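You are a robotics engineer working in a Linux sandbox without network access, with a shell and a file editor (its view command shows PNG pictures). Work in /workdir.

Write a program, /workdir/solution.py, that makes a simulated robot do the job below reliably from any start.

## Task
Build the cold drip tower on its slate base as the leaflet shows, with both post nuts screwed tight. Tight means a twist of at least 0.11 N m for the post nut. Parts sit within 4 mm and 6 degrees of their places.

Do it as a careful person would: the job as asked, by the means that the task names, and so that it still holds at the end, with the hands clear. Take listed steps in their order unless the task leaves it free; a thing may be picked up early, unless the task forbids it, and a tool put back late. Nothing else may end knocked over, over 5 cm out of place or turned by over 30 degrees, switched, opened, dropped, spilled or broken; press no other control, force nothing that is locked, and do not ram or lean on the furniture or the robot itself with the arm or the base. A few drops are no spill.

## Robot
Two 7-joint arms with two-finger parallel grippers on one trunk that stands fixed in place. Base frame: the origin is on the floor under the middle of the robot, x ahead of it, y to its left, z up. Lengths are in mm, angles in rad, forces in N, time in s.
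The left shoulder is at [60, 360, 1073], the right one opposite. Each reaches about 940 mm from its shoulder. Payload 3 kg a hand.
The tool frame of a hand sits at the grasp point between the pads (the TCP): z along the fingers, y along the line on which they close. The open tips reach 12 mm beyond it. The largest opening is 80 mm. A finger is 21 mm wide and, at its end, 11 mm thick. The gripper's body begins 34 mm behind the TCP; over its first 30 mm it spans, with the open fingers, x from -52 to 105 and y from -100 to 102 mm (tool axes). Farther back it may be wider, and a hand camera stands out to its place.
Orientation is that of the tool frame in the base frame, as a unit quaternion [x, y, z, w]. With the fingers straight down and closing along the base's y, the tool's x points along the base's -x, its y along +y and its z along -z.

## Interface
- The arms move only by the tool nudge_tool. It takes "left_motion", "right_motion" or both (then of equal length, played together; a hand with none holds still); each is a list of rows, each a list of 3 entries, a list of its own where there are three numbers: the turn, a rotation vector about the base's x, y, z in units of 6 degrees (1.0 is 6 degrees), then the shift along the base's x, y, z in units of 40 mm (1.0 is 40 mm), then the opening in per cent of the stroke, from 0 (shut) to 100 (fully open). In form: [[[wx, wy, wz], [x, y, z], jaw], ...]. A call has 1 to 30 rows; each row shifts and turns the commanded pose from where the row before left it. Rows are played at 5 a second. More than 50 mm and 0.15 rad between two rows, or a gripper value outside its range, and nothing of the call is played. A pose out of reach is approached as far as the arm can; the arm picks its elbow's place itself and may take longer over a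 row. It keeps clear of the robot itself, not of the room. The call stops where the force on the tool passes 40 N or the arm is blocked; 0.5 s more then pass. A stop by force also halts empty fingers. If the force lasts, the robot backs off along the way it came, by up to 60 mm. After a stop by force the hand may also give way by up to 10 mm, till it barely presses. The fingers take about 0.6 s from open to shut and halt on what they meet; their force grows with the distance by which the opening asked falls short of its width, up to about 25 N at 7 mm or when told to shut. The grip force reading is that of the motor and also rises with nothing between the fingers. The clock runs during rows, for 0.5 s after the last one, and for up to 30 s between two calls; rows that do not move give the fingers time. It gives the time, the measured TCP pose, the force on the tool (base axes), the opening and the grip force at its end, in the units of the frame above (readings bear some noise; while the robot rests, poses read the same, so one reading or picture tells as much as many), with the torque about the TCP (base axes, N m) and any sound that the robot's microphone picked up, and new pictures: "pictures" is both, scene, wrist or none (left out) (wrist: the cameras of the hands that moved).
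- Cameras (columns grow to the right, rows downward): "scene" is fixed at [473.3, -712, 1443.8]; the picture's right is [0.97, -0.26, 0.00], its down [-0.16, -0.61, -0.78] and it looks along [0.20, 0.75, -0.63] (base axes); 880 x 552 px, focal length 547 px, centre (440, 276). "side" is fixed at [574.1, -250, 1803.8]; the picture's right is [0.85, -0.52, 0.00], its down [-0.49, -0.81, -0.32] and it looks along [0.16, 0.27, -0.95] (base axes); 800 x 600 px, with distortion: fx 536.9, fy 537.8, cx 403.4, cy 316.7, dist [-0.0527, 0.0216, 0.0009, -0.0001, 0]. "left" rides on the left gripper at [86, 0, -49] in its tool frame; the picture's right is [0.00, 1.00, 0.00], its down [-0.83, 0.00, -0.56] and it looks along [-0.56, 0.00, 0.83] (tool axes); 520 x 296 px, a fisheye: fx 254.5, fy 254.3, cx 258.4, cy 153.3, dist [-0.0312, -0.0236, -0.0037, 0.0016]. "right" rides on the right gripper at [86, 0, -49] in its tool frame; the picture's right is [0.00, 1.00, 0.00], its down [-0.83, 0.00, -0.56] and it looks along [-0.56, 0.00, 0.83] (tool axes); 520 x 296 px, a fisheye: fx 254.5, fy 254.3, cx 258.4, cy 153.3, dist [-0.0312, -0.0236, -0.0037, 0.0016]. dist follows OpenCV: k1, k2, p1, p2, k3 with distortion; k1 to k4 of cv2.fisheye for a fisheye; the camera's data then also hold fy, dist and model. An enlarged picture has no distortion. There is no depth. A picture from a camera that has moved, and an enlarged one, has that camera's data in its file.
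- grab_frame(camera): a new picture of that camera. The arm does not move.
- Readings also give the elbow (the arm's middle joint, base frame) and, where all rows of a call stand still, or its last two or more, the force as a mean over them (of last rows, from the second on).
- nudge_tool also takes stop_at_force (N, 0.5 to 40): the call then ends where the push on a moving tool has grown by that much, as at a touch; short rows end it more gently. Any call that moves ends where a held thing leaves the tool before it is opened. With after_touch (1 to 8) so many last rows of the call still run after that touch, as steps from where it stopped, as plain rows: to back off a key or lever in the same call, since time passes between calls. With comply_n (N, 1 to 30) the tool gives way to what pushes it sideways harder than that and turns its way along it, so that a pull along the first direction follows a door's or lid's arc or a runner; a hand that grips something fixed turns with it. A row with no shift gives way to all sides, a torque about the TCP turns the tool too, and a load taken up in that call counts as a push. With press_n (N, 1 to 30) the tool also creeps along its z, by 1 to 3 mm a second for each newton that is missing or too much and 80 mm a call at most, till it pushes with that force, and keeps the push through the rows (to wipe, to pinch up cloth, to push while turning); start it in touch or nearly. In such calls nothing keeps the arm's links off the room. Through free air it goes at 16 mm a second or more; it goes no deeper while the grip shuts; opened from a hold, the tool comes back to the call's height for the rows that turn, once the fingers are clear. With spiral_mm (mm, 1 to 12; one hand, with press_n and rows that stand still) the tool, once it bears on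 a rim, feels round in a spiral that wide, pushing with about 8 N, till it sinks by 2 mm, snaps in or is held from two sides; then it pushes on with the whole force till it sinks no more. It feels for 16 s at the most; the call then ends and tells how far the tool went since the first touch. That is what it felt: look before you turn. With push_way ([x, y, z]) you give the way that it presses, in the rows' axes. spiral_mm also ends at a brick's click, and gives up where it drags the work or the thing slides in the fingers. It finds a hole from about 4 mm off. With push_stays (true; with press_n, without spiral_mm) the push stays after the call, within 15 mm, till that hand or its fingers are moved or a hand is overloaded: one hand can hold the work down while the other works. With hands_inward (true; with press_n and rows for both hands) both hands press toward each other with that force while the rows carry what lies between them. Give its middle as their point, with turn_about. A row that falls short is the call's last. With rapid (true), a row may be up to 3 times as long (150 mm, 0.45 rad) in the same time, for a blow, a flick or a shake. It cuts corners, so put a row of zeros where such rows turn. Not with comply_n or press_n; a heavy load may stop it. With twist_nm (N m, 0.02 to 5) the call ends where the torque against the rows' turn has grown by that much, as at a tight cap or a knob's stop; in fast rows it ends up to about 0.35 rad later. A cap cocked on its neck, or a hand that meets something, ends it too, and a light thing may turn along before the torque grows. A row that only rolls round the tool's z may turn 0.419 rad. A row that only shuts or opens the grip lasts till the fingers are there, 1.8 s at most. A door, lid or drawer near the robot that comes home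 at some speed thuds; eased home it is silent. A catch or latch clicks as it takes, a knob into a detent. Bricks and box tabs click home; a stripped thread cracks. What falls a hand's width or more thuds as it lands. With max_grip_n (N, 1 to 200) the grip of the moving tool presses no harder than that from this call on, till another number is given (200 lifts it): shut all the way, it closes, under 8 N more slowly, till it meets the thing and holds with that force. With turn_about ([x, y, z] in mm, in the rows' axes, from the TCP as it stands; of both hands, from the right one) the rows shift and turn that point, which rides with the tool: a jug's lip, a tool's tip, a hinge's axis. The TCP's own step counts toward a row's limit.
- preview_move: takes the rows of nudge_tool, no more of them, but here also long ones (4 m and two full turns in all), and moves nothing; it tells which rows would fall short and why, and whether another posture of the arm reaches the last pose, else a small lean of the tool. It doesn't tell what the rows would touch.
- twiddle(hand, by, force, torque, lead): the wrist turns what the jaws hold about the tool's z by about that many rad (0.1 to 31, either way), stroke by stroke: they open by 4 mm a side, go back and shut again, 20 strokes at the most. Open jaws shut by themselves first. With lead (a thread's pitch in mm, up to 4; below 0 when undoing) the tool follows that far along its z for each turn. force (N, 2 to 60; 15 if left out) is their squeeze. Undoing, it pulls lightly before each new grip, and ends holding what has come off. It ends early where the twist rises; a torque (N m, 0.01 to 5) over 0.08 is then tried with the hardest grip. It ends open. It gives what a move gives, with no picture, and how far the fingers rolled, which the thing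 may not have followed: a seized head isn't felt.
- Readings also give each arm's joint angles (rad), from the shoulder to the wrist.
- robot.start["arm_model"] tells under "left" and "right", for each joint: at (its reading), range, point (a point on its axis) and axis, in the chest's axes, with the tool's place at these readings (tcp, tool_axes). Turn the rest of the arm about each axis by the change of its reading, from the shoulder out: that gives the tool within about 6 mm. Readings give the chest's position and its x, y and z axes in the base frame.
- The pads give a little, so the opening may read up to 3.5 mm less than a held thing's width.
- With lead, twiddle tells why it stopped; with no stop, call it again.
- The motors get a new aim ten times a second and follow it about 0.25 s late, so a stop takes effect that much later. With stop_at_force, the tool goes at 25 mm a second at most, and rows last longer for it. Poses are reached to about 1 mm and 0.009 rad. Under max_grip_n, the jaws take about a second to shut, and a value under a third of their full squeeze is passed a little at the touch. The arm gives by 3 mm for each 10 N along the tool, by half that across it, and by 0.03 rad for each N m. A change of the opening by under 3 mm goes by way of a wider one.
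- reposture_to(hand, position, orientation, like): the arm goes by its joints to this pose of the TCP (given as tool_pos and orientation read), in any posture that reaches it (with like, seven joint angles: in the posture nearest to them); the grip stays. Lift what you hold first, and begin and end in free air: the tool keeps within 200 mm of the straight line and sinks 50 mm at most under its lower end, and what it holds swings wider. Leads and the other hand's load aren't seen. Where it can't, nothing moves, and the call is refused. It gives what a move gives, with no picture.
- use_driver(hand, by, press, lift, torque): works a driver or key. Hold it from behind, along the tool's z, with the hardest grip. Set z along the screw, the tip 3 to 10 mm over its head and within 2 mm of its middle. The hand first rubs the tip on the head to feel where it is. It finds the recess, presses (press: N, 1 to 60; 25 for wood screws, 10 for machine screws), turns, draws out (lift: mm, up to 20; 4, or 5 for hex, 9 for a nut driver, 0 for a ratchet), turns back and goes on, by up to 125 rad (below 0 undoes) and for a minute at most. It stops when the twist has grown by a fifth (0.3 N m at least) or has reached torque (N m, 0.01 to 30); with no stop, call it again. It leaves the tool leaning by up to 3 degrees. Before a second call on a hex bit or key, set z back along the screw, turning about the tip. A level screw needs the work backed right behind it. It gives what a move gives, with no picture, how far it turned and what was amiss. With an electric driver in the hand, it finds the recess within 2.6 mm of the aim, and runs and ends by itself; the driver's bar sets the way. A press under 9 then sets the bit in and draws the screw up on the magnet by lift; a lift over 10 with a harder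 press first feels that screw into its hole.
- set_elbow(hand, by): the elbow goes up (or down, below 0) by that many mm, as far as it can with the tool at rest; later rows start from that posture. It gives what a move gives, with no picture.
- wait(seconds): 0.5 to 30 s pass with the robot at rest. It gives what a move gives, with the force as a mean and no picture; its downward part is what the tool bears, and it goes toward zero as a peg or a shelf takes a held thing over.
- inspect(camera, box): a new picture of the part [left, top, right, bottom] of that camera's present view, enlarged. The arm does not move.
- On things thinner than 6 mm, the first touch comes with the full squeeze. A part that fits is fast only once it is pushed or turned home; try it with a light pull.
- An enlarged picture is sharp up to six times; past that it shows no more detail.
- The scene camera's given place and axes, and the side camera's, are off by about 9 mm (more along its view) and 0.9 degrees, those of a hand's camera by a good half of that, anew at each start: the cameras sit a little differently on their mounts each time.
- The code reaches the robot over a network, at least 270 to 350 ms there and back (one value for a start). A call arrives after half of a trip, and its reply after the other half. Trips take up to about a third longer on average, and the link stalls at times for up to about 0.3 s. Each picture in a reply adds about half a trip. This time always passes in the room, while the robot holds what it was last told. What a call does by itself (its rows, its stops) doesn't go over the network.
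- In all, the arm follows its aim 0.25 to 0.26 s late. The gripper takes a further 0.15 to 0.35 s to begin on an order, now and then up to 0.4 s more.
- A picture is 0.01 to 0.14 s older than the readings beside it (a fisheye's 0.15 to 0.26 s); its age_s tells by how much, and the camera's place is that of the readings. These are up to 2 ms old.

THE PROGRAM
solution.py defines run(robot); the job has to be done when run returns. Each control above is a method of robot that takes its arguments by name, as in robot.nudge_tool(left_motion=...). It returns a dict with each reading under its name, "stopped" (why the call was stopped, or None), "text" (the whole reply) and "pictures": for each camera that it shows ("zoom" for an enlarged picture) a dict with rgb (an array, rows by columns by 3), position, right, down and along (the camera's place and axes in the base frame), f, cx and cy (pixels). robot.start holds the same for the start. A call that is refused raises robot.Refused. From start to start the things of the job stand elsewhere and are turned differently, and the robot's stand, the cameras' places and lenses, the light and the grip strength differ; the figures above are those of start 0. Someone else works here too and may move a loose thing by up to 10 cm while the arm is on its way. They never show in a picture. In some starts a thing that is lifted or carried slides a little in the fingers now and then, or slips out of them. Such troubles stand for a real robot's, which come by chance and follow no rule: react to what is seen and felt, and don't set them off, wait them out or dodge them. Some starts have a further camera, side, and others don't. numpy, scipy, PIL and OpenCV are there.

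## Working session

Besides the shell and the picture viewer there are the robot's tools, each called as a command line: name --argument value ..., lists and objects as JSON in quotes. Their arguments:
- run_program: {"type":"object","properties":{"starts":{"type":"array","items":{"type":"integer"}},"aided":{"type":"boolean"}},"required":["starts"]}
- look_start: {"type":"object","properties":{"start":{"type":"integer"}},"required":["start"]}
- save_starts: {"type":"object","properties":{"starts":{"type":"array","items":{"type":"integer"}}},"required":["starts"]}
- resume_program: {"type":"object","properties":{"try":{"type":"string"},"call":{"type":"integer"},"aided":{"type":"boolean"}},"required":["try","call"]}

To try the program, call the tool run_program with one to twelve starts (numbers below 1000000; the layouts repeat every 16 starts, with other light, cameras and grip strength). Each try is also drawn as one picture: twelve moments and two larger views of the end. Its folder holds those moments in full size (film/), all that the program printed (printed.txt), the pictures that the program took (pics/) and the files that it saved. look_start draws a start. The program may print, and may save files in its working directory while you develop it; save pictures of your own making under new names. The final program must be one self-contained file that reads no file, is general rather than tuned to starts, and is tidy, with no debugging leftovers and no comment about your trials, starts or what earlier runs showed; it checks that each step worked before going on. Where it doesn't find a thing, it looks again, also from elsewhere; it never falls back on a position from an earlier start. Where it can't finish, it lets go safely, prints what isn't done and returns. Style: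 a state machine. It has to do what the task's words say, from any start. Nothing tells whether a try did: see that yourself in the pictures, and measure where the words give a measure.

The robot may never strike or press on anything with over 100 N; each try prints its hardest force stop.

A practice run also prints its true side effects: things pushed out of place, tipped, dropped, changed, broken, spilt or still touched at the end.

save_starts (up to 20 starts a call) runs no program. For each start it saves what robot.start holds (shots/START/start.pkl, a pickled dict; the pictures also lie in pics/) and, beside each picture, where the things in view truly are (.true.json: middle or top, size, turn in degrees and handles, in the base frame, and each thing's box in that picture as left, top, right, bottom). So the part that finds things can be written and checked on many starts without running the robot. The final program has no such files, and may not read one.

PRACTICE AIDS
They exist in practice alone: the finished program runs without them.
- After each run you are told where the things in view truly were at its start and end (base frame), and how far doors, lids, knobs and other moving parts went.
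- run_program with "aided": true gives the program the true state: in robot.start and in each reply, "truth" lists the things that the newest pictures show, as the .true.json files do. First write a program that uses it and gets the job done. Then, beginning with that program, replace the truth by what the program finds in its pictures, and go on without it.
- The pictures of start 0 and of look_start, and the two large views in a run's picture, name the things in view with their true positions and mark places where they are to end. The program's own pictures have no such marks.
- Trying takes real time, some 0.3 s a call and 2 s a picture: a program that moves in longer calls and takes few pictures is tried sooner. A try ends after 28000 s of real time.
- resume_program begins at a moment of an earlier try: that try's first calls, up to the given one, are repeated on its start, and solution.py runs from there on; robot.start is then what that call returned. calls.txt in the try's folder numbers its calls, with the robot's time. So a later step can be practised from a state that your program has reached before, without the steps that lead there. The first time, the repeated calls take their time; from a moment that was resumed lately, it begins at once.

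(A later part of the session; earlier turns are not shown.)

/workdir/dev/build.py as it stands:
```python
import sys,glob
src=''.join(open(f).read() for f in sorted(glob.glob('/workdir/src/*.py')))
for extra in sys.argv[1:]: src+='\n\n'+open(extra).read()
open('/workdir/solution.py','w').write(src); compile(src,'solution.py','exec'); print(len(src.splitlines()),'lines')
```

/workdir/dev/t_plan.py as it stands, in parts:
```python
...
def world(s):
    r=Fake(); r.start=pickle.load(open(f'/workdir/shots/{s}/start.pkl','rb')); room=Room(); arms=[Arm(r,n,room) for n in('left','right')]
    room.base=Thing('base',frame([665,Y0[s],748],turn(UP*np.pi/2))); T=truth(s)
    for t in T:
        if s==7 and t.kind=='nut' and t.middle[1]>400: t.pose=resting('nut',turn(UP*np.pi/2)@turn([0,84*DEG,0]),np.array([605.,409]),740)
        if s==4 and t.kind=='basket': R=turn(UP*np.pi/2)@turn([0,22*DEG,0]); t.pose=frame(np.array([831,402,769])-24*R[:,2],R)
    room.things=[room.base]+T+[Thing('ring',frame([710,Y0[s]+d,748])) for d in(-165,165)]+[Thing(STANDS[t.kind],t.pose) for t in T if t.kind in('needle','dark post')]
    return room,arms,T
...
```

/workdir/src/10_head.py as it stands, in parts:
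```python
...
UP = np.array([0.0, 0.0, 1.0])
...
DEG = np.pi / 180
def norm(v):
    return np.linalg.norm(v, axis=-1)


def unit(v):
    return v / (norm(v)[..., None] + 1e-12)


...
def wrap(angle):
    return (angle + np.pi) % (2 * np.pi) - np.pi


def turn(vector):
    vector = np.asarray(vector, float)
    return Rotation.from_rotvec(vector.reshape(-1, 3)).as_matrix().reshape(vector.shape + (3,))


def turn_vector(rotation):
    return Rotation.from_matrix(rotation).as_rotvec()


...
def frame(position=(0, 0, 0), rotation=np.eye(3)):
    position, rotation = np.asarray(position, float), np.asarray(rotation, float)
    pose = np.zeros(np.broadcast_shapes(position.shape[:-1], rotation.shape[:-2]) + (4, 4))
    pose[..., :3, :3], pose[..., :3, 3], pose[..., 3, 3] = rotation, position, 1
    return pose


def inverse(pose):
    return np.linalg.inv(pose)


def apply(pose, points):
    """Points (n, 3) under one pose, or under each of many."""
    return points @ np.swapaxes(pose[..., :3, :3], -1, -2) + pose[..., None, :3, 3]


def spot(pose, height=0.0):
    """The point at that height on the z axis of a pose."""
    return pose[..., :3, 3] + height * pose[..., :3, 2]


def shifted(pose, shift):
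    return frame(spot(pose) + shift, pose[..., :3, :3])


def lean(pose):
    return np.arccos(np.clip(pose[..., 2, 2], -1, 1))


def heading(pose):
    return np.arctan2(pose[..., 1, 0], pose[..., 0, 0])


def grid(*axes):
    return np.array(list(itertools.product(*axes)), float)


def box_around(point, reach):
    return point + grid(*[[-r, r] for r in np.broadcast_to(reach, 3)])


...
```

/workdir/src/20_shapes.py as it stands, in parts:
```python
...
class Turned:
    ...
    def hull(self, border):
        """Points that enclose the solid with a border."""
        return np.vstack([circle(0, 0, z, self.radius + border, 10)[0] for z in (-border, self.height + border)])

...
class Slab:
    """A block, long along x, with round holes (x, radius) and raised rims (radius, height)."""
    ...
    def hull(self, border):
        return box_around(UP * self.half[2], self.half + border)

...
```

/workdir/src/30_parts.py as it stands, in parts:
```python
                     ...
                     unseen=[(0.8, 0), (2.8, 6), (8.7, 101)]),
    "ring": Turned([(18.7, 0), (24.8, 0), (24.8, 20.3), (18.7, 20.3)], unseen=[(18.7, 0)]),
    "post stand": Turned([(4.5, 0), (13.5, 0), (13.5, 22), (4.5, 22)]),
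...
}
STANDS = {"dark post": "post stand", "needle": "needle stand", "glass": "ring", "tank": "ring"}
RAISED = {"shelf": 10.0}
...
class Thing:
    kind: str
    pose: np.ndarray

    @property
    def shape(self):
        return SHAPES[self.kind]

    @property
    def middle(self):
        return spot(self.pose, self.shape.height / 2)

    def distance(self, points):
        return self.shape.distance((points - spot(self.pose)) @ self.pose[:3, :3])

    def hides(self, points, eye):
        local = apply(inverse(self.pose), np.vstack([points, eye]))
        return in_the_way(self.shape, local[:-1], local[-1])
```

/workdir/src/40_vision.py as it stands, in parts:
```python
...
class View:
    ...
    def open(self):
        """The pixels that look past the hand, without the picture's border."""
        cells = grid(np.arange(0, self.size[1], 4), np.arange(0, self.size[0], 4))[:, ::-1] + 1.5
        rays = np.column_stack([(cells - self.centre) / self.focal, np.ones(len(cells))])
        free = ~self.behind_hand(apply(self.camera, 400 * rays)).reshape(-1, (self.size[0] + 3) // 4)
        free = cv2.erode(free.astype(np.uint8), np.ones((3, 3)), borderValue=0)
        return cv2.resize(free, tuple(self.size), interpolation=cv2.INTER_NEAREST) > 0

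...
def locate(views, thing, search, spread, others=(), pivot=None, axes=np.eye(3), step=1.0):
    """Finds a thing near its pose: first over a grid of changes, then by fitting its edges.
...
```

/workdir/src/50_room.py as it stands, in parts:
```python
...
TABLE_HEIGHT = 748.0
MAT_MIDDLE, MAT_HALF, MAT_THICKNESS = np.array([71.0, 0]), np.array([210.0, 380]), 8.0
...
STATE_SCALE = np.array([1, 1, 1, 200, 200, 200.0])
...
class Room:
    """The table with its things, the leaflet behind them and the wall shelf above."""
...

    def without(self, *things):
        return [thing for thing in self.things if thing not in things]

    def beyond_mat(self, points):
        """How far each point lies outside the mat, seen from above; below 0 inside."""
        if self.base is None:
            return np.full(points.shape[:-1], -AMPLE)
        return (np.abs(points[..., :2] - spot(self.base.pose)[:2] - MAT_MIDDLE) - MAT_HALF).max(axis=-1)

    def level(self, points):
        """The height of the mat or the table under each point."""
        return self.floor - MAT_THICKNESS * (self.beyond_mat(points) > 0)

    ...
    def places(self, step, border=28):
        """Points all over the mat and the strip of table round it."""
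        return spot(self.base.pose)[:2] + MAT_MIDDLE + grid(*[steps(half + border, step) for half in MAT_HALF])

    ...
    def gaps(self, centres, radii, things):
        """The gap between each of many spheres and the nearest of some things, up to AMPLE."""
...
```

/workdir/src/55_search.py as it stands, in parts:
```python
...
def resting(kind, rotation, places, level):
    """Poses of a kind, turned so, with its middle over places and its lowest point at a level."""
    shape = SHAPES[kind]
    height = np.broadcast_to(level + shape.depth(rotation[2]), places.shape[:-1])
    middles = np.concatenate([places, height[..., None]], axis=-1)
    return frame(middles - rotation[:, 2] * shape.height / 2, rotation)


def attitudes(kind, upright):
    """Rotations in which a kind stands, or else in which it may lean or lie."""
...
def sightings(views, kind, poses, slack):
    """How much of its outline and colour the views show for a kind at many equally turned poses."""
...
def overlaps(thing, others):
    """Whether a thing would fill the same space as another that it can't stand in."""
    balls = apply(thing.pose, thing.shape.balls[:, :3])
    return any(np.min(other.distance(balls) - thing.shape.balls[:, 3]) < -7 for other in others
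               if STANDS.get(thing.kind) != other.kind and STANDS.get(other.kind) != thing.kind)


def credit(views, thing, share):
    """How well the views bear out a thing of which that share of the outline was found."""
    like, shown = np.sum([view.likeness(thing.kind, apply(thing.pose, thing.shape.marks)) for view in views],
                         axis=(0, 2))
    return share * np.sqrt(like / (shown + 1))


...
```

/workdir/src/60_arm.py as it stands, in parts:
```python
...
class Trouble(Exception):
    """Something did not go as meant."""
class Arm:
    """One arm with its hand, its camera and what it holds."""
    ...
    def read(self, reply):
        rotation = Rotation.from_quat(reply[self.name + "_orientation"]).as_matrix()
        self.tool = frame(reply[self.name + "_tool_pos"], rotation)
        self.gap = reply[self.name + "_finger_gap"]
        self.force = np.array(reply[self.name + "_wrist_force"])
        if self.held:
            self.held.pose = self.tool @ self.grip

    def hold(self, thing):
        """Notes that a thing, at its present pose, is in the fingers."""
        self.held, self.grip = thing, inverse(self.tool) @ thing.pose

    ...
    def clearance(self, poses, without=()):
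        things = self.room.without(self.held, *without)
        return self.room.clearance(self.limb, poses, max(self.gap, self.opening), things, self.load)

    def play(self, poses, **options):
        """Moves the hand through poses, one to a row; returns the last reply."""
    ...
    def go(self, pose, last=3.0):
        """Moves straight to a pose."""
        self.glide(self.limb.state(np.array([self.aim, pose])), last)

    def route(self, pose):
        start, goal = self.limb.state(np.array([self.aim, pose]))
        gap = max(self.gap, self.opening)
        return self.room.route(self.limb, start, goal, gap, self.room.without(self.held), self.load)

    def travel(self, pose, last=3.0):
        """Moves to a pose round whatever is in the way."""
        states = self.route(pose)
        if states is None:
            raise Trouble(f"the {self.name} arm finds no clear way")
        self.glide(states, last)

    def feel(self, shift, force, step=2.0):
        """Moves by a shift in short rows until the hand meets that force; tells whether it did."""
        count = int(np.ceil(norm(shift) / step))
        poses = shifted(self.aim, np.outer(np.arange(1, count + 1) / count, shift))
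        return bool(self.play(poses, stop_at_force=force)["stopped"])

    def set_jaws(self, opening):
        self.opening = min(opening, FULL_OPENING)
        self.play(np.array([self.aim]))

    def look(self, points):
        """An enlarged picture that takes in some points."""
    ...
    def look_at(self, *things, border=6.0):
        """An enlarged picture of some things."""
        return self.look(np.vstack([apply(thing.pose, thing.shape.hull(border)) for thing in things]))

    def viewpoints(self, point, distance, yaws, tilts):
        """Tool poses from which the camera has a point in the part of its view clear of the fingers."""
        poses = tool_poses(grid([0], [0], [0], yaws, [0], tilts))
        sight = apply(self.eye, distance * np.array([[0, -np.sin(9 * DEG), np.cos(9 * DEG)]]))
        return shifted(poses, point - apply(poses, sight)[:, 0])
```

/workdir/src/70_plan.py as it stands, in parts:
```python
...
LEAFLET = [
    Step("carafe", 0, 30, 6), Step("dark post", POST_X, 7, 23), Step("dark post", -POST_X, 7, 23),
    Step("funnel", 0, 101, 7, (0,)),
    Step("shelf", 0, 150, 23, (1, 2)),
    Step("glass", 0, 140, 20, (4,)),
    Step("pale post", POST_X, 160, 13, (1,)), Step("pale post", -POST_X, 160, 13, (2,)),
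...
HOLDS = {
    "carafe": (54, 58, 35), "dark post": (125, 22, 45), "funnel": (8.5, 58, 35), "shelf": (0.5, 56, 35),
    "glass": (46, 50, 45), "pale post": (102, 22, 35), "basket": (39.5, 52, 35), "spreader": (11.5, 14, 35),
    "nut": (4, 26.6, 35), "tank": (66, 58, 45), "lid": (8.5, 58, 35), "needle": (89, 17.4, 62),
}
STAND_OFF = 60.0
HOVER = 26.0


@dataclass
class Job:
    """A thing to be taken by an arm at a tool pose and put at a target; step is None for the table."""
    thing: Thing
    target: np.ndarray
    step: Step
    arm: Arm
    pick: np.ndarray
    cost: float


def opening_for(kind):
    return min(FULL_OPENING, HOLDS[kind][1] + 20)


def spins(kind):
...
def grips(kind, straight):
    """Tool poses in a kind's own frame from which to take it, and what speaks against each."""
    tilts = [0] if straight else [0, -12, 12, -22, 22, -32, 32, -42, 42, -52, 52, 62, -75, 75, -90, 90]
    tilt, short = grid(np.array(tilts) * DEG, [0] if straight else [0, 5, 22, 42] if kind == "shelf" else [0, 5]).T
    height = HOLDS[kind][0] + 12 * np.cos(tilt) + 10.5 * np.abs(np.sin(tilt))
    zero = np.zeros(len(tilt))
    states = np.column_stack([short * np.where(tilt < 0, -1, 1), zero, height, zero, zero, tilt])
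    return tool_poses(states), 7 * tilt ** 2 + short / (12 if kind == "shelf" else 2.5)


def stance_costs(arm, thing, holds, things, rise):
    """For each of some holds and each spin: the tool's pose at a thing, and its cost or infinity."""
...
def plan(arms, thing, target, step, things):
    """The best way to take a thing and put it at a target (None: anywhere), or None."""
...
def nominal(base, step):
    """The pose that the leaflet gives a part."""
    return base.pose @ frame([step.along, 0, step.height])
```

View /workdir/runs/003_start10/leaf.png

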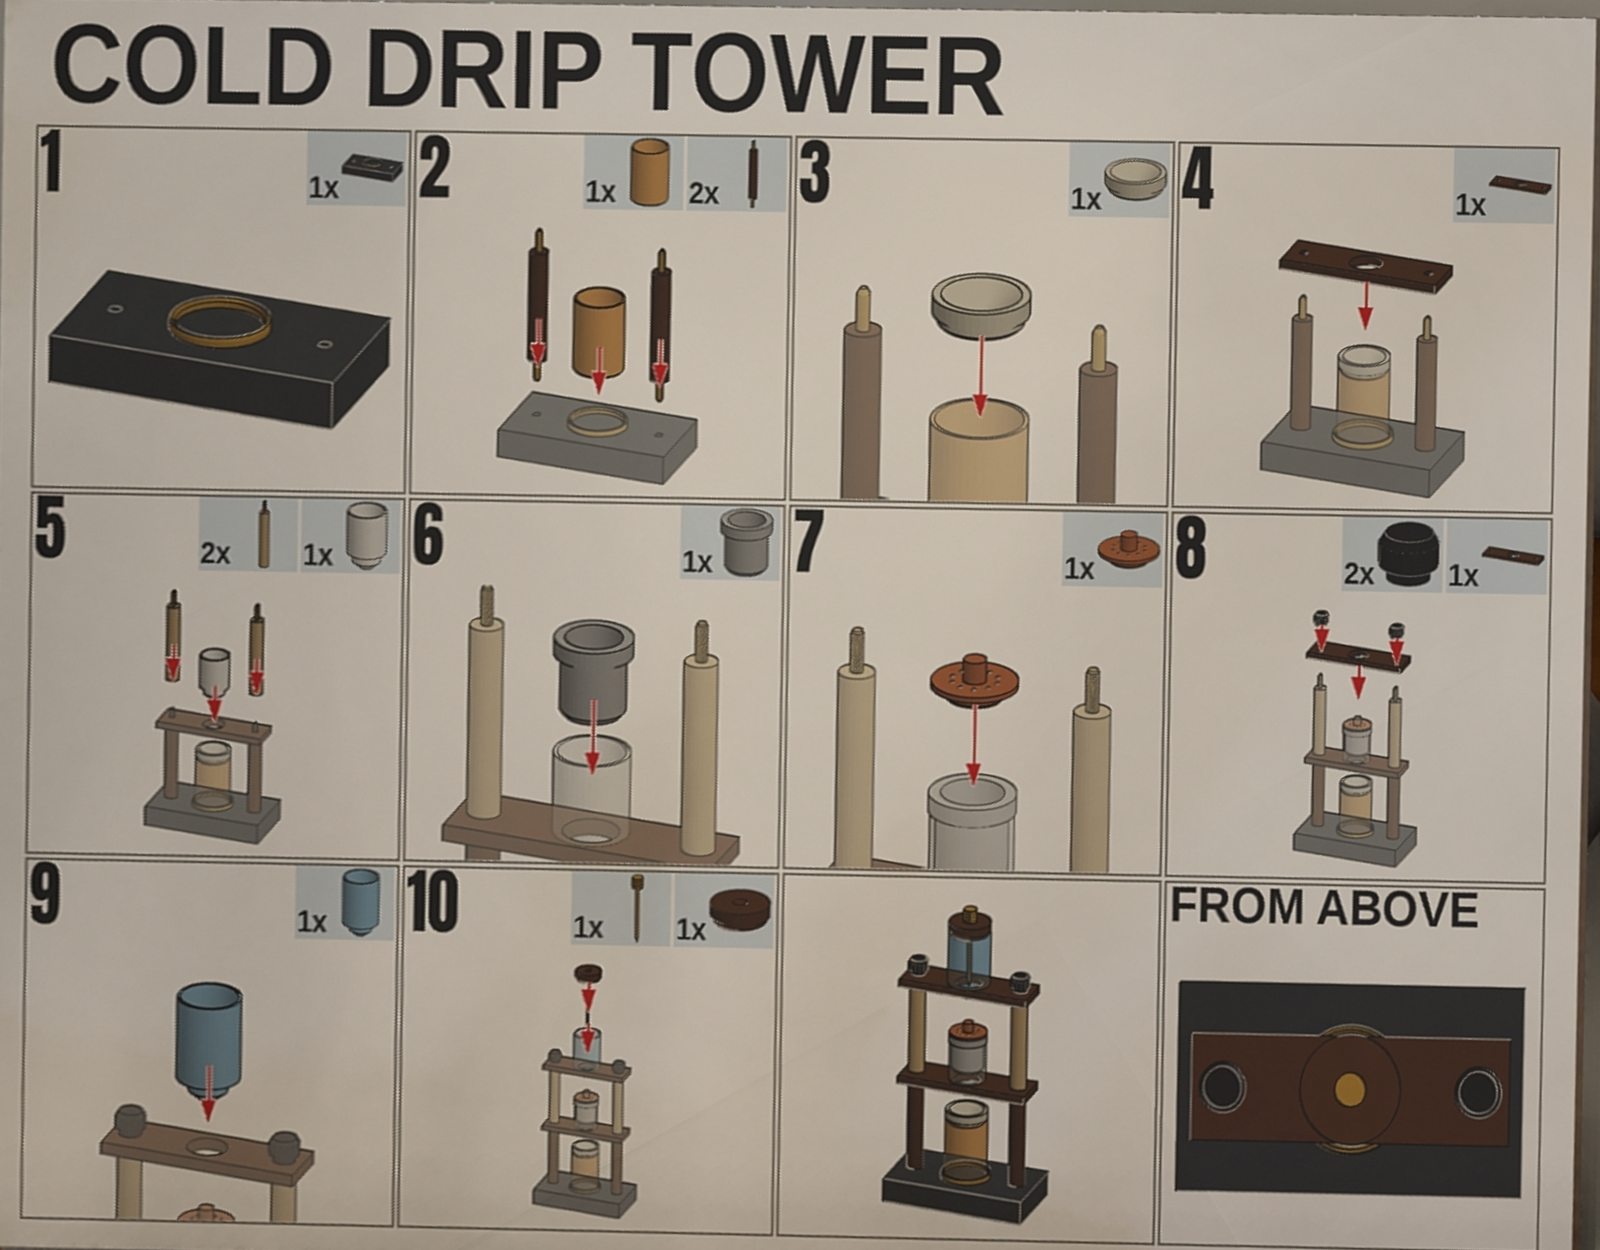

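View /workdir/start0/pics/000_scene.png

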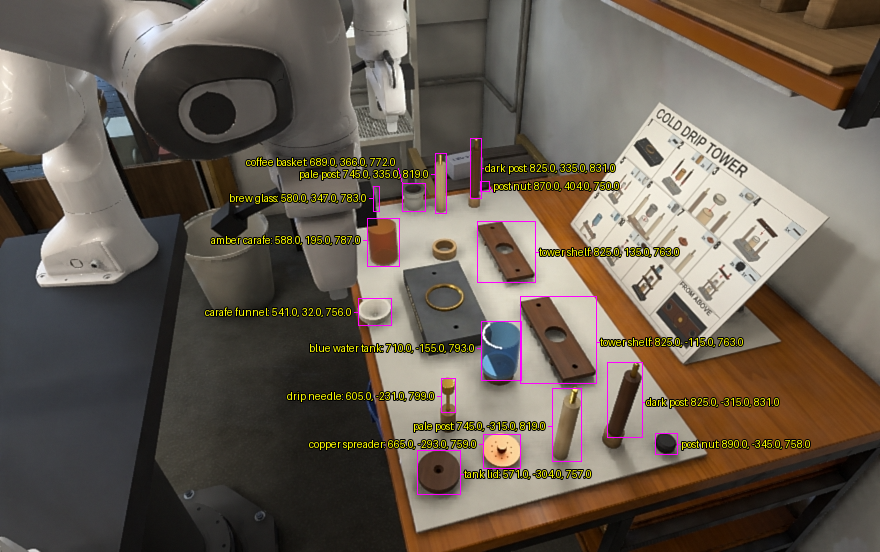

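```bash
cd /workdir && cat > src/65_scout.py <<'EOF'


# ------------------------------------------------------------------------------------- scouting

STOCK = {"shelf": 2, "pale post": 2, "dark post": 2, "tank": 1, "spreader": 1, "carafe": 1, "lid": 1,
         "needle": 1, "basket": 1, "funnel": 1, "nut": 2, "ring": 2, "glass": 1}
SURE, LIKELY, DOUBTFUL = 0.68, 0.48, 0.25
LOOKING_HEIGHT = 195.0


class Scout:
    """Finds the things of the room with the hand cameras."""

    def __init__(self, arms, room):
        self.arms, self.room = arms, room

    def make_way(self, arm):
        """Sends every other arm to rest."""
        for other in self.arms:
            if other is not arm and norm(spot(other.aim) - spot(other.rest)) > 30:
                other.travel(other.rest, last=8.0)

    def watch(self, points, distance=320.0, unlike=(), subject=None):
        """A picture of some points from a clear place, by preference from another side than some views."""
        point, choices = points.mean(axis=0), []
        for arm in (arm for arm in self.arms if not arm.held):
            poses = arm.viewpoints(point, distance, np.arange(-180, 180, 15) * DEG, np.arange(-15, 61, 15) * DEG)
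            clear, leeway = arm.clearance(poses)
            poses = poses[(clear > 25) & (leeway > 8) & (spot(poses)[:, 2] > self.room.floor + LOOKING_HEIGHT)]
            if not len(poses):
                continue
            eyes, states = spot(poses @ arm.eye), arm.limb.state(poses)
            costs = norm((states - arm.limb.state(arm.aim)) * STATE_SCALE) / 600 + 0.5 * np.abs(states[:, 5])
            costs += np.clip(-arm.limb.side * (point[1] - self.room.middle[1]) / 80, 0, 3)
            for view in unlike:
                costs += 5 * np.maximum(0.65 - norm(unit(eyes - point) - unit(spot(view.camera) - point)), 0)
            for other in self.room.without(subject):
                costs += sum(other.hides(eyes, corner) for corner in (points + 2 * point)[::len(points) // 6] / 3) / 4
            choices += [(cost, arm, pose) for cost, pose in zip(costs, poses)]
        for _, arm, pose in sorted(choices, key=lambda choice: choice[0])[:6]:
            if arm.route(pose) is not None:
                self.make_way(arm)
                arm.travel(pose)
                return arm.look(points)
        raise Trouble("there is no place to look from")

    def watch_twice(self, points, distance=320.0, subject=None):
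        first = self.watch(points, distance, subject=subject)
        return [first, self.watch(points, distance, [first], subject)]

    def find_base(self):
        """Looks along the table until a picture shows the base."""
        places = grid(np.arange(540, 820, 5), np.arange(-400, 400, 5))
        for y in (0, -130, 130, -260, 260):
            view = self.watch(box_around(np.array([680.0, y, TABLE_HEIGHT]), [130, 200, 0]), 380)
            poses = resting("base", attitudes("base", True)[0], places, TABLE_HEIGHT)
            scores = sightings([view], "base", poses, 6)
            if scores.max() > 0.72:
                self.room.base = Thing("base", poses[scores.argmax()])
                self.room.things = [self.room.base]
                return
        raise Trouble("the base is not to be seen")

    def calibrate(self):
        """Learns how each hand's camera sits, and the base's exact pose, from all round the base."""
        base = self.room.base
        top = spot(base.pose, base.shape.height)
        for arm in self.arms:
            self.make_way(arm)
        views = []
        for arm in self.arms:
            self.make_way(arm)
            for yaw, tilt, distance, aside in ((0, 0, 330, 170), (0, 0, 330, -110), (-65, 0, 240, 0), (0, -18, 260, 0),
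                                               (0, 0, 330, 0), (80, 0, 240, 0), (165, 10, 240, 0), (165, 34, 260, 0)):
                pose = arm.viewpoints(top + [0, arm.limb.side * aside, 0], distance,
                                      [-arm.limb.side * yaw * DEG], [tilt * DEG])
                if arm.clearance(pose)[0] > 20:
                    arm.travel(pose[0])
                    views.append(arm.look(box_around(top, [60, 110, 0])))
        if calibrate(views, base) < 0.8:
            self.room.base, self.room.things = None, []
            for arm in self.arms:
                arm.mount[:] = np.eye(4)
            raise Trouble("the pictures of the base do not agree")

    def missing(self):
        kinds = [thing.kind for thing in self.room.things]
        return [kind for kind, count in STOCK.items() for _ in range(count - kinds.count(kind))]

    def confirm(self, guess):
        """The thing as two close pictures show it, or None."""
        points = apply(guess.pose, guess.shape.hull(14))
        views = self.watch_twice(points, 270)
        thing, share = locate(views, guess, [6, 6, 0, 0, 0, 0], [2, 2, 2, 0.1, 0.1, 0.1], self.room.things, step=1.5)
        return thing if credit(views, thing, share) > LIKELY else None

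    def take_stock(self, views, places, again=False):
        """Adds to the room those missing things that the views show over some places."""
        for upright in (True, False):
            for kind in dict.fromkeys(self.missing()):
                if not upright and kind == "ring":
                    continue
                count = self.missing().count(kind) + 2
                for guess, worth in search(views, kind, self.room, places, self.room.things, upright, count):
                    if worth > DOUBTFUL and kind in self.missing() and not overlaps(guess, self.room.things):
                        thing = guess if worth > SURE and upright else self.confirm(guess)
                        if thing:
                            self.room.add(thing, with_stand=not again)

    def survey(self, again=False):
        """Looks over the whole mat."""
        views = []
        for y in (330, 200, 65, -330, -200, -65):
            for x in (-105, 105):
                patch = box_around(np.append(self.room.middle + [x, y], self.room.floor + 40), [135, 140, 40])
                views.append(self.watch(patch, 330, views[-2:-1] if again else ()))
        self.take_stock(views, self.room.places(4), again)

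    def look_round(self, point, reach):
        """Looks for the missing things near a point."""
        patch = box_around(np.append(point[:2], self.room.floor + 40), [reach + 30, reach + 30, 40])
        places = self.room.places(4)
        self.take_stock(self.watch_twice(patch, 340), places[norm(places - point[:2]) < reach], again=True)
EOF
cat > src/80_builder.py <<'EOF'


# -------------------------------------------------------------------------------- state machine

AWKWARD = 13.0
SETBACKS_ALLOWED = 14
NUT_PITCH, NUT_TORQUE = 1.25, 0.2


class Builder:
    """The state machine. Each state is a method that returns the next state, or None at the end."""

    def __init__(self, robot):
        self.robot, self.room = robot, Room()
        self.arms = [Arm(robot, name, self.room) for name in ("left", "right")]
        self.scout = Scout(self.arms, self.room)
        self.seated = {}
        self.vetted = []
        self.job = None
        self.setbacks = 0

    def run(self):
        state = self.get_ready
        while state:
            try:
                state = state()
            except (Trouble, self.robot.Refused) as trouble:
                print(f"{state.__name__}: {trouble}")
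                self.setbacks += 1
                state = self.recover if self.setbacks <= SETBACKS_ALLOWED else None
        for step in LEAFLET:
            if step not in self.seated:
                print("not done:", step.kind)

    # Finding things

    def get_ready(self):
        for arm in self.arms:
            arm.go(arm.rest, last=8.0)
        self.scout.find_base()
        self.scout.calibrate()
        self.scout.survey()
        return self.choose

    def loose(self, kind):
        return [thing for thing in self.room.things if thing.kind == kind and thing not in self.seated.values()]

    def choose(self):
        todo = [step for step in LEAFLET if step not in self.seated]
        if not todo:
            return self.finish
        if set(self.scout.missing()) - {"ring"}:
            self.scout.survey(again=True)
        if set(self.scout.missing()) - {"ring"}:
            raise Trouble(f"not to be seen: {self.scout.missing()}")
        self.job = next_job(self.arms, self.room, self.seated, self.vetted)
        if not self.job:
            raise Trouble(f"the {todo[0].kind} is out of reach")
        return self.approach

    # Fetching

    def sight(self, reach):
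        """Finds the job's thing where it stands before the open hand; the pick follows it."""
        job = self.job
        view = job.arm.look_at(job.thing, border=reach + 5)
        standing = lean(job.thing.pose) < 4 * DEG
        spread = [2, 2, 0.3, 0.004, 0.004, 0.03] if standing else [2, 2, 1, 0.05, 0.05, 0.05]
        found, share = locate([view], job.thing, [reach, reach, 0, 0, 0, 0], spread, self.room.things)
        if credit([view], found, share) < 0.35:
            return False
        job.pick = found.pose @ inverse(job.thing.pose) @ job.pick
        job.thing.pose = found.pose
        return True

    def approach(self):
        job, arm = self.job, self.job.arm
        self.scout.make_way(arm)
        arm.opening = opening_for(job.thing.kind)
        arm.travel(drawn_back(job.pick))
        if not self.sight(8):
            return self.seek
        arm.go(drawn_back(job.pick, STAND_OFF - 10))
        return self.grasp

    def seek(self):
        thing = self.job.thing
        self.room.things.remove(thing)
        self.scout.look_round(thing.middle, 150)
        return self.choose

    def grasp(self):
        job, arm = self.job, self.job.arm
        if arm.feel(spot(drawn_back(job.pick, 6)) - spot(arm.aim), 6, step=4):
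            raise Trouble(f"the hand met something over the {job.thing.kind}")
        if not self.sight(4):
            raise Trouble(f"the {job.thing.kind} is not between the fingers")
        if arm.steer(job.pick, force=6):
            raise Trouble(f"the hand met something at the {job.thing.kind}")
        arm.set_jaws(0)
        if abs(arm.gap + 1.5 - HOLDS[job.thing.kind][1]) > 3.5:
            raise Trouble(f"the fingers closed to {arm.gap} mm on the {job.thing.kind}")
        arm.hold(job.thing)
        return self.lift

    def lift(self):
        arm = self.job.arm
        if arm.feel(HOLDS[arm.held.kind][2] * UP, 15, step=5):
            raise Trouble(f"the {arm.held.kind} does not come up")
        self.gauge(arm.look_at(arm.held), wide=True)
        return self.carry

    def gauge(self, view, wide=False):
        """Measures how the held thing sits in the fingers."""
        arm = self.job.arm
        search = [5, 1, 5, 0, 0.1, 0] if wide else [2, 0, 2, 0, 0.02, 0]
        found, share = locate([view], arm.held, search, [1.5, 0.6, 1.0, 0.01, 0.03, 0.01], self.room.things,
                              spot(arm.tool), arm.tool[:3, :3])
        if share < 0.3:
            raise Trouble(f"the {arm.held.kind} is not to be seen in the fingers")
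        arm.held.pose = found.pose
        arm.hold(arm.held)

    def carry(self):
        job, arm = self.job, self.job.arm
        poses, costs = stance_costs(arm, Thing(job.thing.kind, job.target), inverse(arm.grip)[None],
                                    self.room.without(job.thing), HOVER + job.entry)
        if not np.isfinite(costs.min()):
            raise Trouble(f"the {job.thing.kind} can't be set down as it is held")
        pose = poses[0, costs.argmin()]
        job.target = pose @ arm.grip
        arm.travel(shifted(pose, (HOVER + job.entry) * UP))
        return self.align

    # Seating

    def align(self):
        job, arm = self.job, self.job.arm
        supports = [self.seated[LEAFLET[k]] for k in job.step.supports] or [self.room.base] if job.step else []
        for gap in (14, 5, 5, 5, None):
            mouth = box_around(spot(job.target, job.entry), [job.thing.shape.radius + 12] * 2 + [15])
            view = arm.look(np.vstack([mouth, apply(arm.held.pose, arm.held.shape.hull(5))]))
            self.gauge(view, wide=gap == 14)
            for support in supports:
                found, share = locate([view], support, [2, 2, 0, 0, 0, 0], [1, 1, 0.2, 0.002, 0.002, 0.003],
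                                      self.room.things)
                if share > 0.35:
                    support.pose = found.pose
            if job.step:
                job.target = seat(self.room.base, job.step, supports, job.target)
            goal = shifted(job.target, (job.entry + (gap or 5)) * UP) @ inverse(arm.grip)
            miss = spot(shifted(job.target, (job.entry + 5) * UP)) - spot(arm.held.pose)
            if gap is None or (norm(miss[:2]) < 0.4 and miss[2] > -3):
                break
            if arm.steer(goal, force=6):
                raise Trouble(f"the {job.thing.kind} met something over its seat")
        return self.insert

    def shortfall(self):
        return spot(self.job.thing.pose)[2] - spot(self.job.target)[2]

    def insert(self):
        job, arm = self.job, self.job.arm
        arm.feel(-(self.shortfall() + 4) * UP, 5, step=1.5)
        if job.step and job.step.kind == "nut":
            return self.screw
        if self.shortfall() > 2:
            arm.play(np.array([arm.aim] * 3), press_n=10, spiral_mm=4, push_way=[0, 0, -1])
        if self.shortfall() > 2:
            raise Trouble(f"the {job.thing.kind} stays {self.shortfall():.1f} mm over its seat")
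        return self.release

    def screw(self):
        arm = self.job.arm
        for _ in range(4):
            reply = self.robot.twiddle(hand=arm.name, by=31, lead=NUT_PITCH, torque=NUT_TORQUE, force=15)
            arm.read(reply)
            arm.aim = arm.tool
            print(reply["text"])
            if reply["stopped"]:
                break
        return self.release

    def release(self):
        job, arm = self.job, self.job.arm
        arm.held = None
        arm.set_jaws(opening_for(job.thing.kind))
        job.thing.pose = job.target
        arm.go(drawn_back(arm.aim))
        return self.verify

    def verify(self):
        job, arm = self.job, self.job.arm
        view = arm.look_at(job.thing)
        found, share = locate([view], job.thing, [3, 3, 0, 0, 0, 0], [2, 2, 1, 0.02, 0.02, 0.02], self.room.things)
        if job.step:
            self.seated[job.step] = job.thing
        return self.choose

    def recover(self):
        return None

    def finish(self):
        self.scout.make_way(None)
        return None


def run(robot):
    Builder(robot).run()
EOF
python3 - <<'EOF'
import re
def sub(f,a,b,n=1):
    s=open(f).read(); assert s.count(a)>=1,(f,a); open(f,'w').write(s.replace(a,b) if n==0 else s.replace(a,b,n))
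sub('src/30_parts.py','''    "ring": Turned''','''    "shelf rest": Slab(170, 50, 10, []),
    "ring": Turned''')
sub('src/30_parts.py','''STANDS = {"dark post": "post stand", "needle": "needle stand", "glass": "ring", "tank": "ring"}''','''STANDS = {"dark post": "post stand", "needle": "needle stand", "shelf": "shelf rest", "glass": "ring", "tank": "ring"}''')
sub('src/50_room.py','''    def without(self, *things):''','''    @property
    def middle(self):
        """The middle of the mat, seen from above."""
        return np.zeros(2) if self.base is None else spot(self.base.pose)[:2] + MAT_MIDDLE

    def add(self, thing, with_stand):
        """Notes a thing; one that stands is set exactly upright, on its stand if it has one."""
        self.things.append(thing)
        if lean(thing.pose) < 4 * DEG:
            foot = np.append(thing.middle[:2], self.level(thing.middle))
            rotation = turn(heading(thing.pose) * UP)
            thing.pose = frame(foot + RAISED.get(thing.kind, 0) * UP, rotation)
            if with_stand and STANDS.get(thing.kind, "ring") != "ring":
                self.things.append(Thing(STANDS[thing.kind], frame(foot, rotation)))

    def without(self, *things):''')
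sub('src/50_room.py','np.abs(points[..., :2] - spot(self.base.pose)[:2] - MAT_MIDDLE)','np.abs(points[..., :2] - self.middle)')
sub('src/50_room.py','return spot(self.base.pose)[:2] + MAT_MIDDLE + grid','return self.middle + grid')
sub('src/60_arm.py','''    def set_jaws(self''','''    def steer(self, pose, force):
        """Brings the hand itself, and not just its aim, to a pose nearby; tells whether it met that force."""
        shift = spot(pose) - spot(self.tool)
        spin = turn_vector(pose[:3, :3] @ self.tool[:3, :3].T)
        count = int(np.ceil(max(norm(shift) / 2.5, norm(spin) / 0.02))) + 1
        share = np.sin(np.arange(1, count + 1) / count * np.pi / 2)[:, None]
        poses = frame(spot(self.aim) + share * shift, turn(share * spin) @ self.aim[:3, :3])
        return bool(self.play(poses, stop_at_force=force)["stopped"])

    def set_jaws(self''')
sub('src/70_plan.py','''    cost: float

''','''    cost: float

    @property
    def entry(self):
        return self.step.entry if self.step else 0

''')
sub('src/70_plan.py','7 * tilt ** 2 + short','7 * tilt ** 2 + 1.5 * (tilt != 0) + short')
sub('src/70_plan.py','''def opening_for(kind):''','''def drawn_back(pose, by=STAND_OFF):
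    return shifted(pose, -by * pose[..., :3, 2])


def opening_for(kind):''')
open('src/70_plan.py','a').write('''

def seat(base, step, supports, near):
    """The pose of a part on its supports as they truly stand, spun about its axis as near a pose as it goes."""
    pose = nominal(base, step)
    if step.supports:
        mouths = np.array([spot(other.pose, spot(pose, step.entry)[2] - spot(other.pose)[2]) for other in supports])
        pose[:2, 3] = mouths.mean(axis=0)[:2]
    spin = wrap(heading(near) - heading(pose))
    return pose @ frame(rotation=turn((np.round(spin / np.pi) * np.pi if step.kind == "shelf" else spin) * UP))


def room_by(room, seated, step, thing):
    """The things that will be in the room when it is a step's turn and the thing is taken for it."""
    if step is next(step for step in LEAFLET if step not in seated):
        return room.things
    index = LEAFLET.index(step)
    built = [Thing(other.kind, nominal(room.base, other)) for other in LEAFLET[:index] if other not in seated]
    used = {other.kind for other in built}
    return built + [other for other in room.things
                    if other.kind not in used or other is thing or other in seated.values()]


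def shift_aside(arms, room, seated, thing, step):
    """A job that stands a thing on a free part of the mat, and the cost of its step from there."""
    places = room.places(20, border=-50)
    points = np.column_stack([places, np.full(len(places), room.floor + 5)])
    others = room.without(thing) + [Thing(other.kind, nominal(room.base, other)) for other in LEAFLET]
    space = np.min([other.distance(points) for other in others], axis=0) - thing.shape.radius * (thing.kind != "shelf")
    worth = np.minimum(space, 75) - 0.25 * np.abs(places[:, 0] - spot(room.base.pose)[0] + 20)
    worth -= 0.08 * norm(places - thing.middle[:2]) + 1000 * (space < 25)
    best = None, np.inf
    for _ in range(8):
        place = places[worth.argmax()]
        worth[norm(places - place) < 60] = -np.inf
        there = Thing(thing.kind, frame([*place, room.floor], room.base.pose[:3, :3]))
        balls = there.shape.balls
        if room.gaps(apply(there.pose, balls[:, :3]), balls[:, 3], others).min() < 15:
            continue
        job = plan(arms, thing, there.pose, None, room.things)
        later = job and plan(arms, there, nominal(room.base, step), step,
                             [other for other in room_by(room, seated, step, thing) if other is not thing])
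        if later and job.cost + later.cost < best[1]:
            best = job, job.cost + later.cost
            if later.cost < 8:
                break
    return best


def next_job(arms, room, seated, vetted):
    """The next step of the leaflet; but first a part is moved that would be hard to get at its turn."""
    todo = [step for step in LEAFLET if step not in seated]
    first = None
    for kind in dict.fromkeys(step.kind for step in todo):
        things = [thing for thing in room.things if thing.kind == kind and thing not in seated.values()]
        turns = [step for step in todo if step.kind == kind]
        if kind != todo[0].kind and all(thing in vetted for thing in things):
            continue
        jobs = {(thing, step): plan(arms, thing, nominal(room.base, step), step, room_by(room, seated, step, thing))
                for thing in things for step in turns}
        costs = {pair: job.cost if job else 1000 for pair, job in jobs.items()}
        pairs = min((list(zip(order, turns)) for order in itertools.permutations(things)),
                    key=lambda pairs: sum(costs[pair] for pair in pairs))
        for thing, step in pairs:
            if costs[thing, step] < AWKWARD:
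                vetted.append(thing)
            elif plan(arms, thing, None, None, room.things):
                job, cost = shift_aside(arms, room, seated, thing, step)
                if cost < costs[thing, step]:
                    return job
        first = first or jobs.get((pairs[0][0], todo[0])) if pairs else first
    return first
''')
sub('src/70_plan.py','HOVER = 26.0\n','HOVER = 26.0\nAWKWARD = 13.0\n')
sub('src/80_builder.py','AWKWARD = 13.0\n','')
EOF
cat > dev/t_plan2.py <<'EOF'
exec(open('/workdir/dev/t_plan.py').read().split("if __name__")[0])
for s in map(int,sys.argv[1:]):
    room,arms,loose=world(s); out=[]; t0=time.time(); seated={}; vetted=[]
    for t in loose:
        if t.kind=='shelf': room.things.append(Thing('shelf rest',shifted(t.pose,-10*UP)))
    for a in arms: a.aim=a.tool=a.rest
    while len(seated)<16 and len(out)<26:
        j=next_job(arms,room,seated,vetted)
        if not j: out.append('STUCK'); break
        t=j.thing; g=inverse(t.pose)@j.pick; a=j.arm
        tl=np.degrees(np.arccos(min(1,-g[2,2])))*np.sign(g[2,0]); sh=norm(g[:2,3])
        for b in arms:
            if b is not a and b.aim is not b.rest:
                if b.route(b.rest) is None: out.append('NOREST')
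                b.aim=b.rest
        a.gap=a.opening=opening_for(t.kind); r=a.route(drawn_back(j.pick)); 
        a.tool=j.pick; a.hold(t); a.aim=shifted(j.pick,HOLDS[t.kind][2]*UP); a.gap=HOLDS[t.kind][1]; a.opening=0
        P,C=stance_costs(a,Thing(t.kind,j.target),inverse(a.grip)[None],room.without(t),HOVER+j.entry); p=P[0,C.argmin()]
        r2=a.route(shifted(p,(HOVER+j.entry)*UP)); a.held=None; a.aim=drawn_back(p); a.gap=a.opening=opening_for(t.kind)
        out.append(('' if j.step else '*')+f"{t.kind[:3]}{j.arm.name[0].upper()}{j.cost:.0f}"+(f"t{tl:.0f}" if abs(tl)>1 else '')+(f"s{sh:.0f}" if sh>1 else '')+('' if r is not None else '!R1')+('' if r2 is not None else '!R2'))
        t.pose=j.target
        if j.step: seated[j.step]=t
    print(s,' '.join(out),'%.0fs'%(time.time()-t0),flush=True)
EOF
export OMP_NUM_THREADS=1; (timeout 550 python3 dev/t_plan2.py 0 1 2 3 4 5 6 7 > /tmp/a.txt 2>&1 & timeout 550 python3 dev/t_plan2.py 8 9 10 11 12 13 14 15 > /tmp/b.txt 2>&1; wait); cat /tmp/a.txt /tmp/b.txt
```

```text
0 *nutL13t22s5 *nutR21t42s5 carL3 darL4 darR4 funR6 sheL10t-12 glaL4 palL3 palR3 basL5 sprR11t-12 sheR24t52s42 nutL12 nutR14 tanR7t-32 lidR8t-22 neeR8t-22 54s
1 *basL11t-22 carL4 darL4 darR4 funL6 sheL7 glaL4 palL3 *nutL4 palR3 basL6 sprR11t-12 sheR25t52s42 nutL12 nutR14 tanR7t-32 lidL8 neeL7t-12 59s
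2 *glaR15t42 carL3 darL4 darR4 funL7 sheR8 glaR6 palL3 palR3 basL6 sprR11t-12 sheL12t-22s22 nutL13 nutR16 tanR4 lidR7 neeR7t-12 48s
3 carL4 darL4 darR4 funL7 sheR11t-12s5 glaL4 palL3 palR3 basL5 sprR11t-12 sheL11t-22s22 nutL12 nutL13 tanR6t-22 lidL8 neeR8t-22 43s
4 carL3 darL4 darR4 funL7 sheL10t-12 glaL5 palL3 palR3 basL7 sprR11t-12 sheR11t-22s22 nutL13 nutR12 tanR5 lidL7 neeR8t-22 12s
5 carL3 darL4 darR4 funL8 sheR8 glaL9t-22 palL3 palR3 basL6 sprR11t-12 sheL12t-22s22 nutL13 nutR13 tanR6t-22 lidR8 neeR7t-12 52s
6 carL4 darL5 *nutL29t42s5 darR4 *nutR11t-22 funR6 sheR11s42 glaL6 palL3 palR3 basL6 sprR12t-12 sheL16t-32s22 nutL13 nutR12 tanR7t-32 lidR8 neeR6 34s
7 *basL10t32 *nutL14t-32s5 carL4 darL4 darR4 funL7 sheR11t-12s5 glaL4 palL3 palR3 basL6 sprR16t-22 sheL11t-22s22 nutL12 nutR15 tanL4 lidR8t-22 neeR8t-22 74s
8 *nutL28t42s5 carR4 darL5t-12 darR4 funL9 sheR21t32s42 glaR5 palL4 palR3 basL8t-12 sprR12t-12 sheR12t-32s5 nutR12 nutR17 tanR7t-22 lidR7 neeR6 40s
9 *nutR9t-12 carL4 darL4 darR4 funL9 sheR11s22 glaL5 palL3 palR3 basR6 sprR11t-12 sheL12t-22s22 nutL14 nutR13 tanR7t-32 lidR8t-12 neeR7t-12 68s
10 *nutR6 *nutR15t-22s5 carL4 darL4 darR4 funL7 sheR11s22 glaL5 palL3 palR3 basL8t-12 sprR13t-12 sheL12t-22s22 nutL14 nutR13 tanR7t-32 lidR8 neeR7t-12 90s
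11 carL3 darL5 darR4 funR7 sheR7 glaL14t-32s5 palL3 palR3 basR5 sprL12t-12 sheL16t-32s22 nutL16 nutR13 tanR3 lidR10t22 neeR6 86s
12 *nutR23t52s5 carL4 darL4 darR4 funL7 sheL7 glaL7t-22 palL3 palR3 basL6 sprR12t-12 sheR13t-22s22 nutL14 nutR13 tanL5 lidL6 neeL7t-12 44s
13 *nutL12t32 *nutR7 carL3 darL4 darR4 funL6 sheR8 glaL8t-22 palL3 palR3 basR5 sprR11t12 sheL12t-22s22 nutL12 nutR13 tanR4 lidR9 neeR7t-12 50s
14 *nutR5 carL4 darL4 *nutL12t32 darR4 funR6 sheL10t-12 STUCK 32s
15 *nutL7t22 carL3 darL4 darR4 funR5 sheR8 glaL5 palL3 palR3 basL11t-12 sprR15t-22 sheL12t-22s22 nutL13 nutR15 tanR6t-22 lidR9 neeR7t-12 71s
```

```bash
cd /workdir
cat > dev/hooks.py <<'EOF'
import pickle, time, os, traceback
np.set_printoptions(precision=1, suppress=True, linewidth=220)
LOG = []; TAG = {'tag': '', 'n': 0, 'clock': 0, 'truth': {}}; TRACE = open('trace.txt', 'w')
def tr(*a):
    print(*a, file=TRACE, flush=True)
_print = print
def print(*a, **k):
    _print(*a, **k)
    if 'file' not in k: _print('PRINT', *a, file=TRACE, flush=True)
class Spy:
    def __init__(s, r): s.r = r; s.start = r.start; s.Refused = r.Refused
    def __getattr__(s, name):
        f = getattr(s.r, name)
        def call(**k):
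            TAG['n'] += 1
            r = f(**k)
            TAG['clock'] = r.get('clock', TAG['clock'])
            if r.get('truth'):
                T = r['truth']; TAG['truth'] = T.get('things', T) if isinstance(T, dict) else T
            if name != 'inspect':
                h = k.get('hand') or ('left' if 'left_motion' in k else 'right')
                opt = {a: b for a, b in k.items() if 'motion' not in a}
                if opt or r['stopped'] or 'sound' in r['text'].lower():
                    extra = [l for l in r['text'].splitlines() if not l.startswith(('left_', 'right_', 'chest', 'clock'))]
                    tr(f"    #{TAG['n']} {name} {opt} p={r[h+'_tool_pos']} F={r[h+'_wrist_force']} M={r[h+'_moment']} gap={r[h+'_finger_gap']}", ' | '.join(extra)[:420])
            return r
        return call
_look = Arm.look_at_box
def _logged(self, box):
    v = _look(self, box)
    LOG.append(dict(tag=TAG['tag'], arm=self.name, f=v.focal, c=v.centre + .5, stated=v.stated, mount=v.mount, tool=v.tool, gap=v.gap, truth=TAG['truth'],
                    things=[(t.kind, t.pose.copy()) for t in self.room.things], held=self.room.things.index(self.held) if self.held else None,
                    png=cv2.imencode('.png', v.rgb)[1].tobytes()))
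    v.index = len(LOG) - 1
    return v
Arm.look_at_box = _logged
_locate = locate
def locate(views, thing, *a, **k):
    f, s = _locate(views, thing, *a, **k)
    if TAG['tag'].split()[0] not in ('get_ready', 'choose', 'seek'):
        e = LOG[views[0].index]; e.setdefault('found', []).append((f.kind, f.pose, s))
        tr(f"    v{views[0].index} {thing.kind} share={s:.2f} credit={credit(views, f, s):.2f} d={spot(f.pose) - spot(thing.pose)} at={spot(f.pose)} lean={f.pose[:2, 2] / DEG}")
    return f, s
_search = search
def search(views, kind, room, places, others, upright=True, count=4):
    t0 = time.process_time(); F = _search(views, kind, room, places, others, upright, count)
    tr(f"    search {kind} up={upright} n={len(places)} v{views[0].index}..{views[-1].index} {time.process_time() - t0:.0f}s", [(t.middle.round().astype(int).tolist(), round(float(c), 2)) for t, c in F[:4]])
    return F
_credit_confirm = Scout.confirm
def _confirm(self, g):
    t = _credit_confirm(self, g); tr(f"    confirm {g.kind} {g.middle} v{len(LOG) - 1} ->", t and (t.middle, round(lean(t.pose) / DEG))); return t
Scout.confirm = _confirm
def _wrap(name):
    f = getattr(Builder, name)
    def g(self, *a, **k):
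        j = self.job
        TAG['tag'] = name + (' ' + j.thing.kind if j else '')
        tr(f"{TAG['tag']} #{TAG['n']} t={TAG['clock']} cpu={time.process_time():.0f}" + (f" {j.arm.name} cost={j.cost:.0f} step={j.step and LEAFLET.index(j.step)} from={j.thing.middle} tilt={lean(j.pick) / DEG - 180:.0f}" if name == 'approach' else '')
           + (f" short={self.shortfall():.2f} tool={j.arm.limb.state(j.arm.tool)[3:] / DEG}" if name in ('insert', 'release', 'screw') else ''))
        if name in ('insert', 'screw', 'approach', 'release'):
            SNAP[TAG['n']] = snapshot(self)
        return f(self, *a, **k)
    g.__name__ = name; setattr(Builder, name, g)
SNAP = {}
def snapshot(b):
    T = b.room.things; ix = lambda t: T.index(t) if t in T else None; j = b.job
    return dict(state=TAG['tag'].split()[0], things=[(t.kind, t.pose.copy()) for t in T], seated={LEAFLET.index(s): ix(t) for s, t in b.seated.items()}, vetted=[ix(t) for t in b.vetted if t in T],
                arms=[(a.mount.copy(), a.aim.copy(), a.opening, ix(a.held), a.grip, a.eye) for a in b.arms],
                job=(ix(j.thing), j.target.copy(), j.step and LEAFLET.index(j.step), b.arms.index(j.arm), j.pick.copy(), j.cost))
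def restore(b, S):
    T = b.room.things = [Thing(k, np.array(p)) for k, p in S['things']]; b.room.base = T[0]
    b.seated = {LEAFLET[k]: T[i] for k, i in S['seated'].items()}; b.vetted = [T[i] for i in S['vetted']]
    for a, (m, aim, op, h, g, eye) in zip(b.arms, S['arms']):
        a.mount[:] = m; a.aim = np.array(aim); a.opening = op; a.held = None if h is None else T[h]; a.grip = None if g is None else np.array(g); a.eye = np.array(eye)
    i, tg, st, ai, pk, c = S['job']; b.job = Job(T[i], np.array(tg), None if st is None else LEAFLET[st], b.arms[ai], np.array(pk), c)
for _n in 'get_ready choose approach seek grasp lift carry align insert screw release verify recover finish reseat review'.split():
    if hasattr(Builder, _n): _wrap(_n)
def run(robot):
    try:
        b = Builder(Spy(robot))
        if 'RESUME' in globals():
            restore(b, RESUME); TAG['n'] = RESUME['n']; nxt = globals().get('EXPERIMENT') and (lambda: EXPERIMENT(b)) or getattr(b, RESUME['state'])
            b.get_ready = lambda: nxt
            TAG['tag'] = 'resume'
        b.run()
    except Exception:
        tr(traceback.format_exc()); raise
    finally:
        pickle.dump(LOG, open('log.pkl', 'wb')); pickle.dump(SNAP, open('snap.pkl', 'wb')); tr('END', TAG['n'], TAG['clock'], time.process_time())
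EOF
python3 dev/build.py dev/hooks.py
```

```text
1666 lines
```

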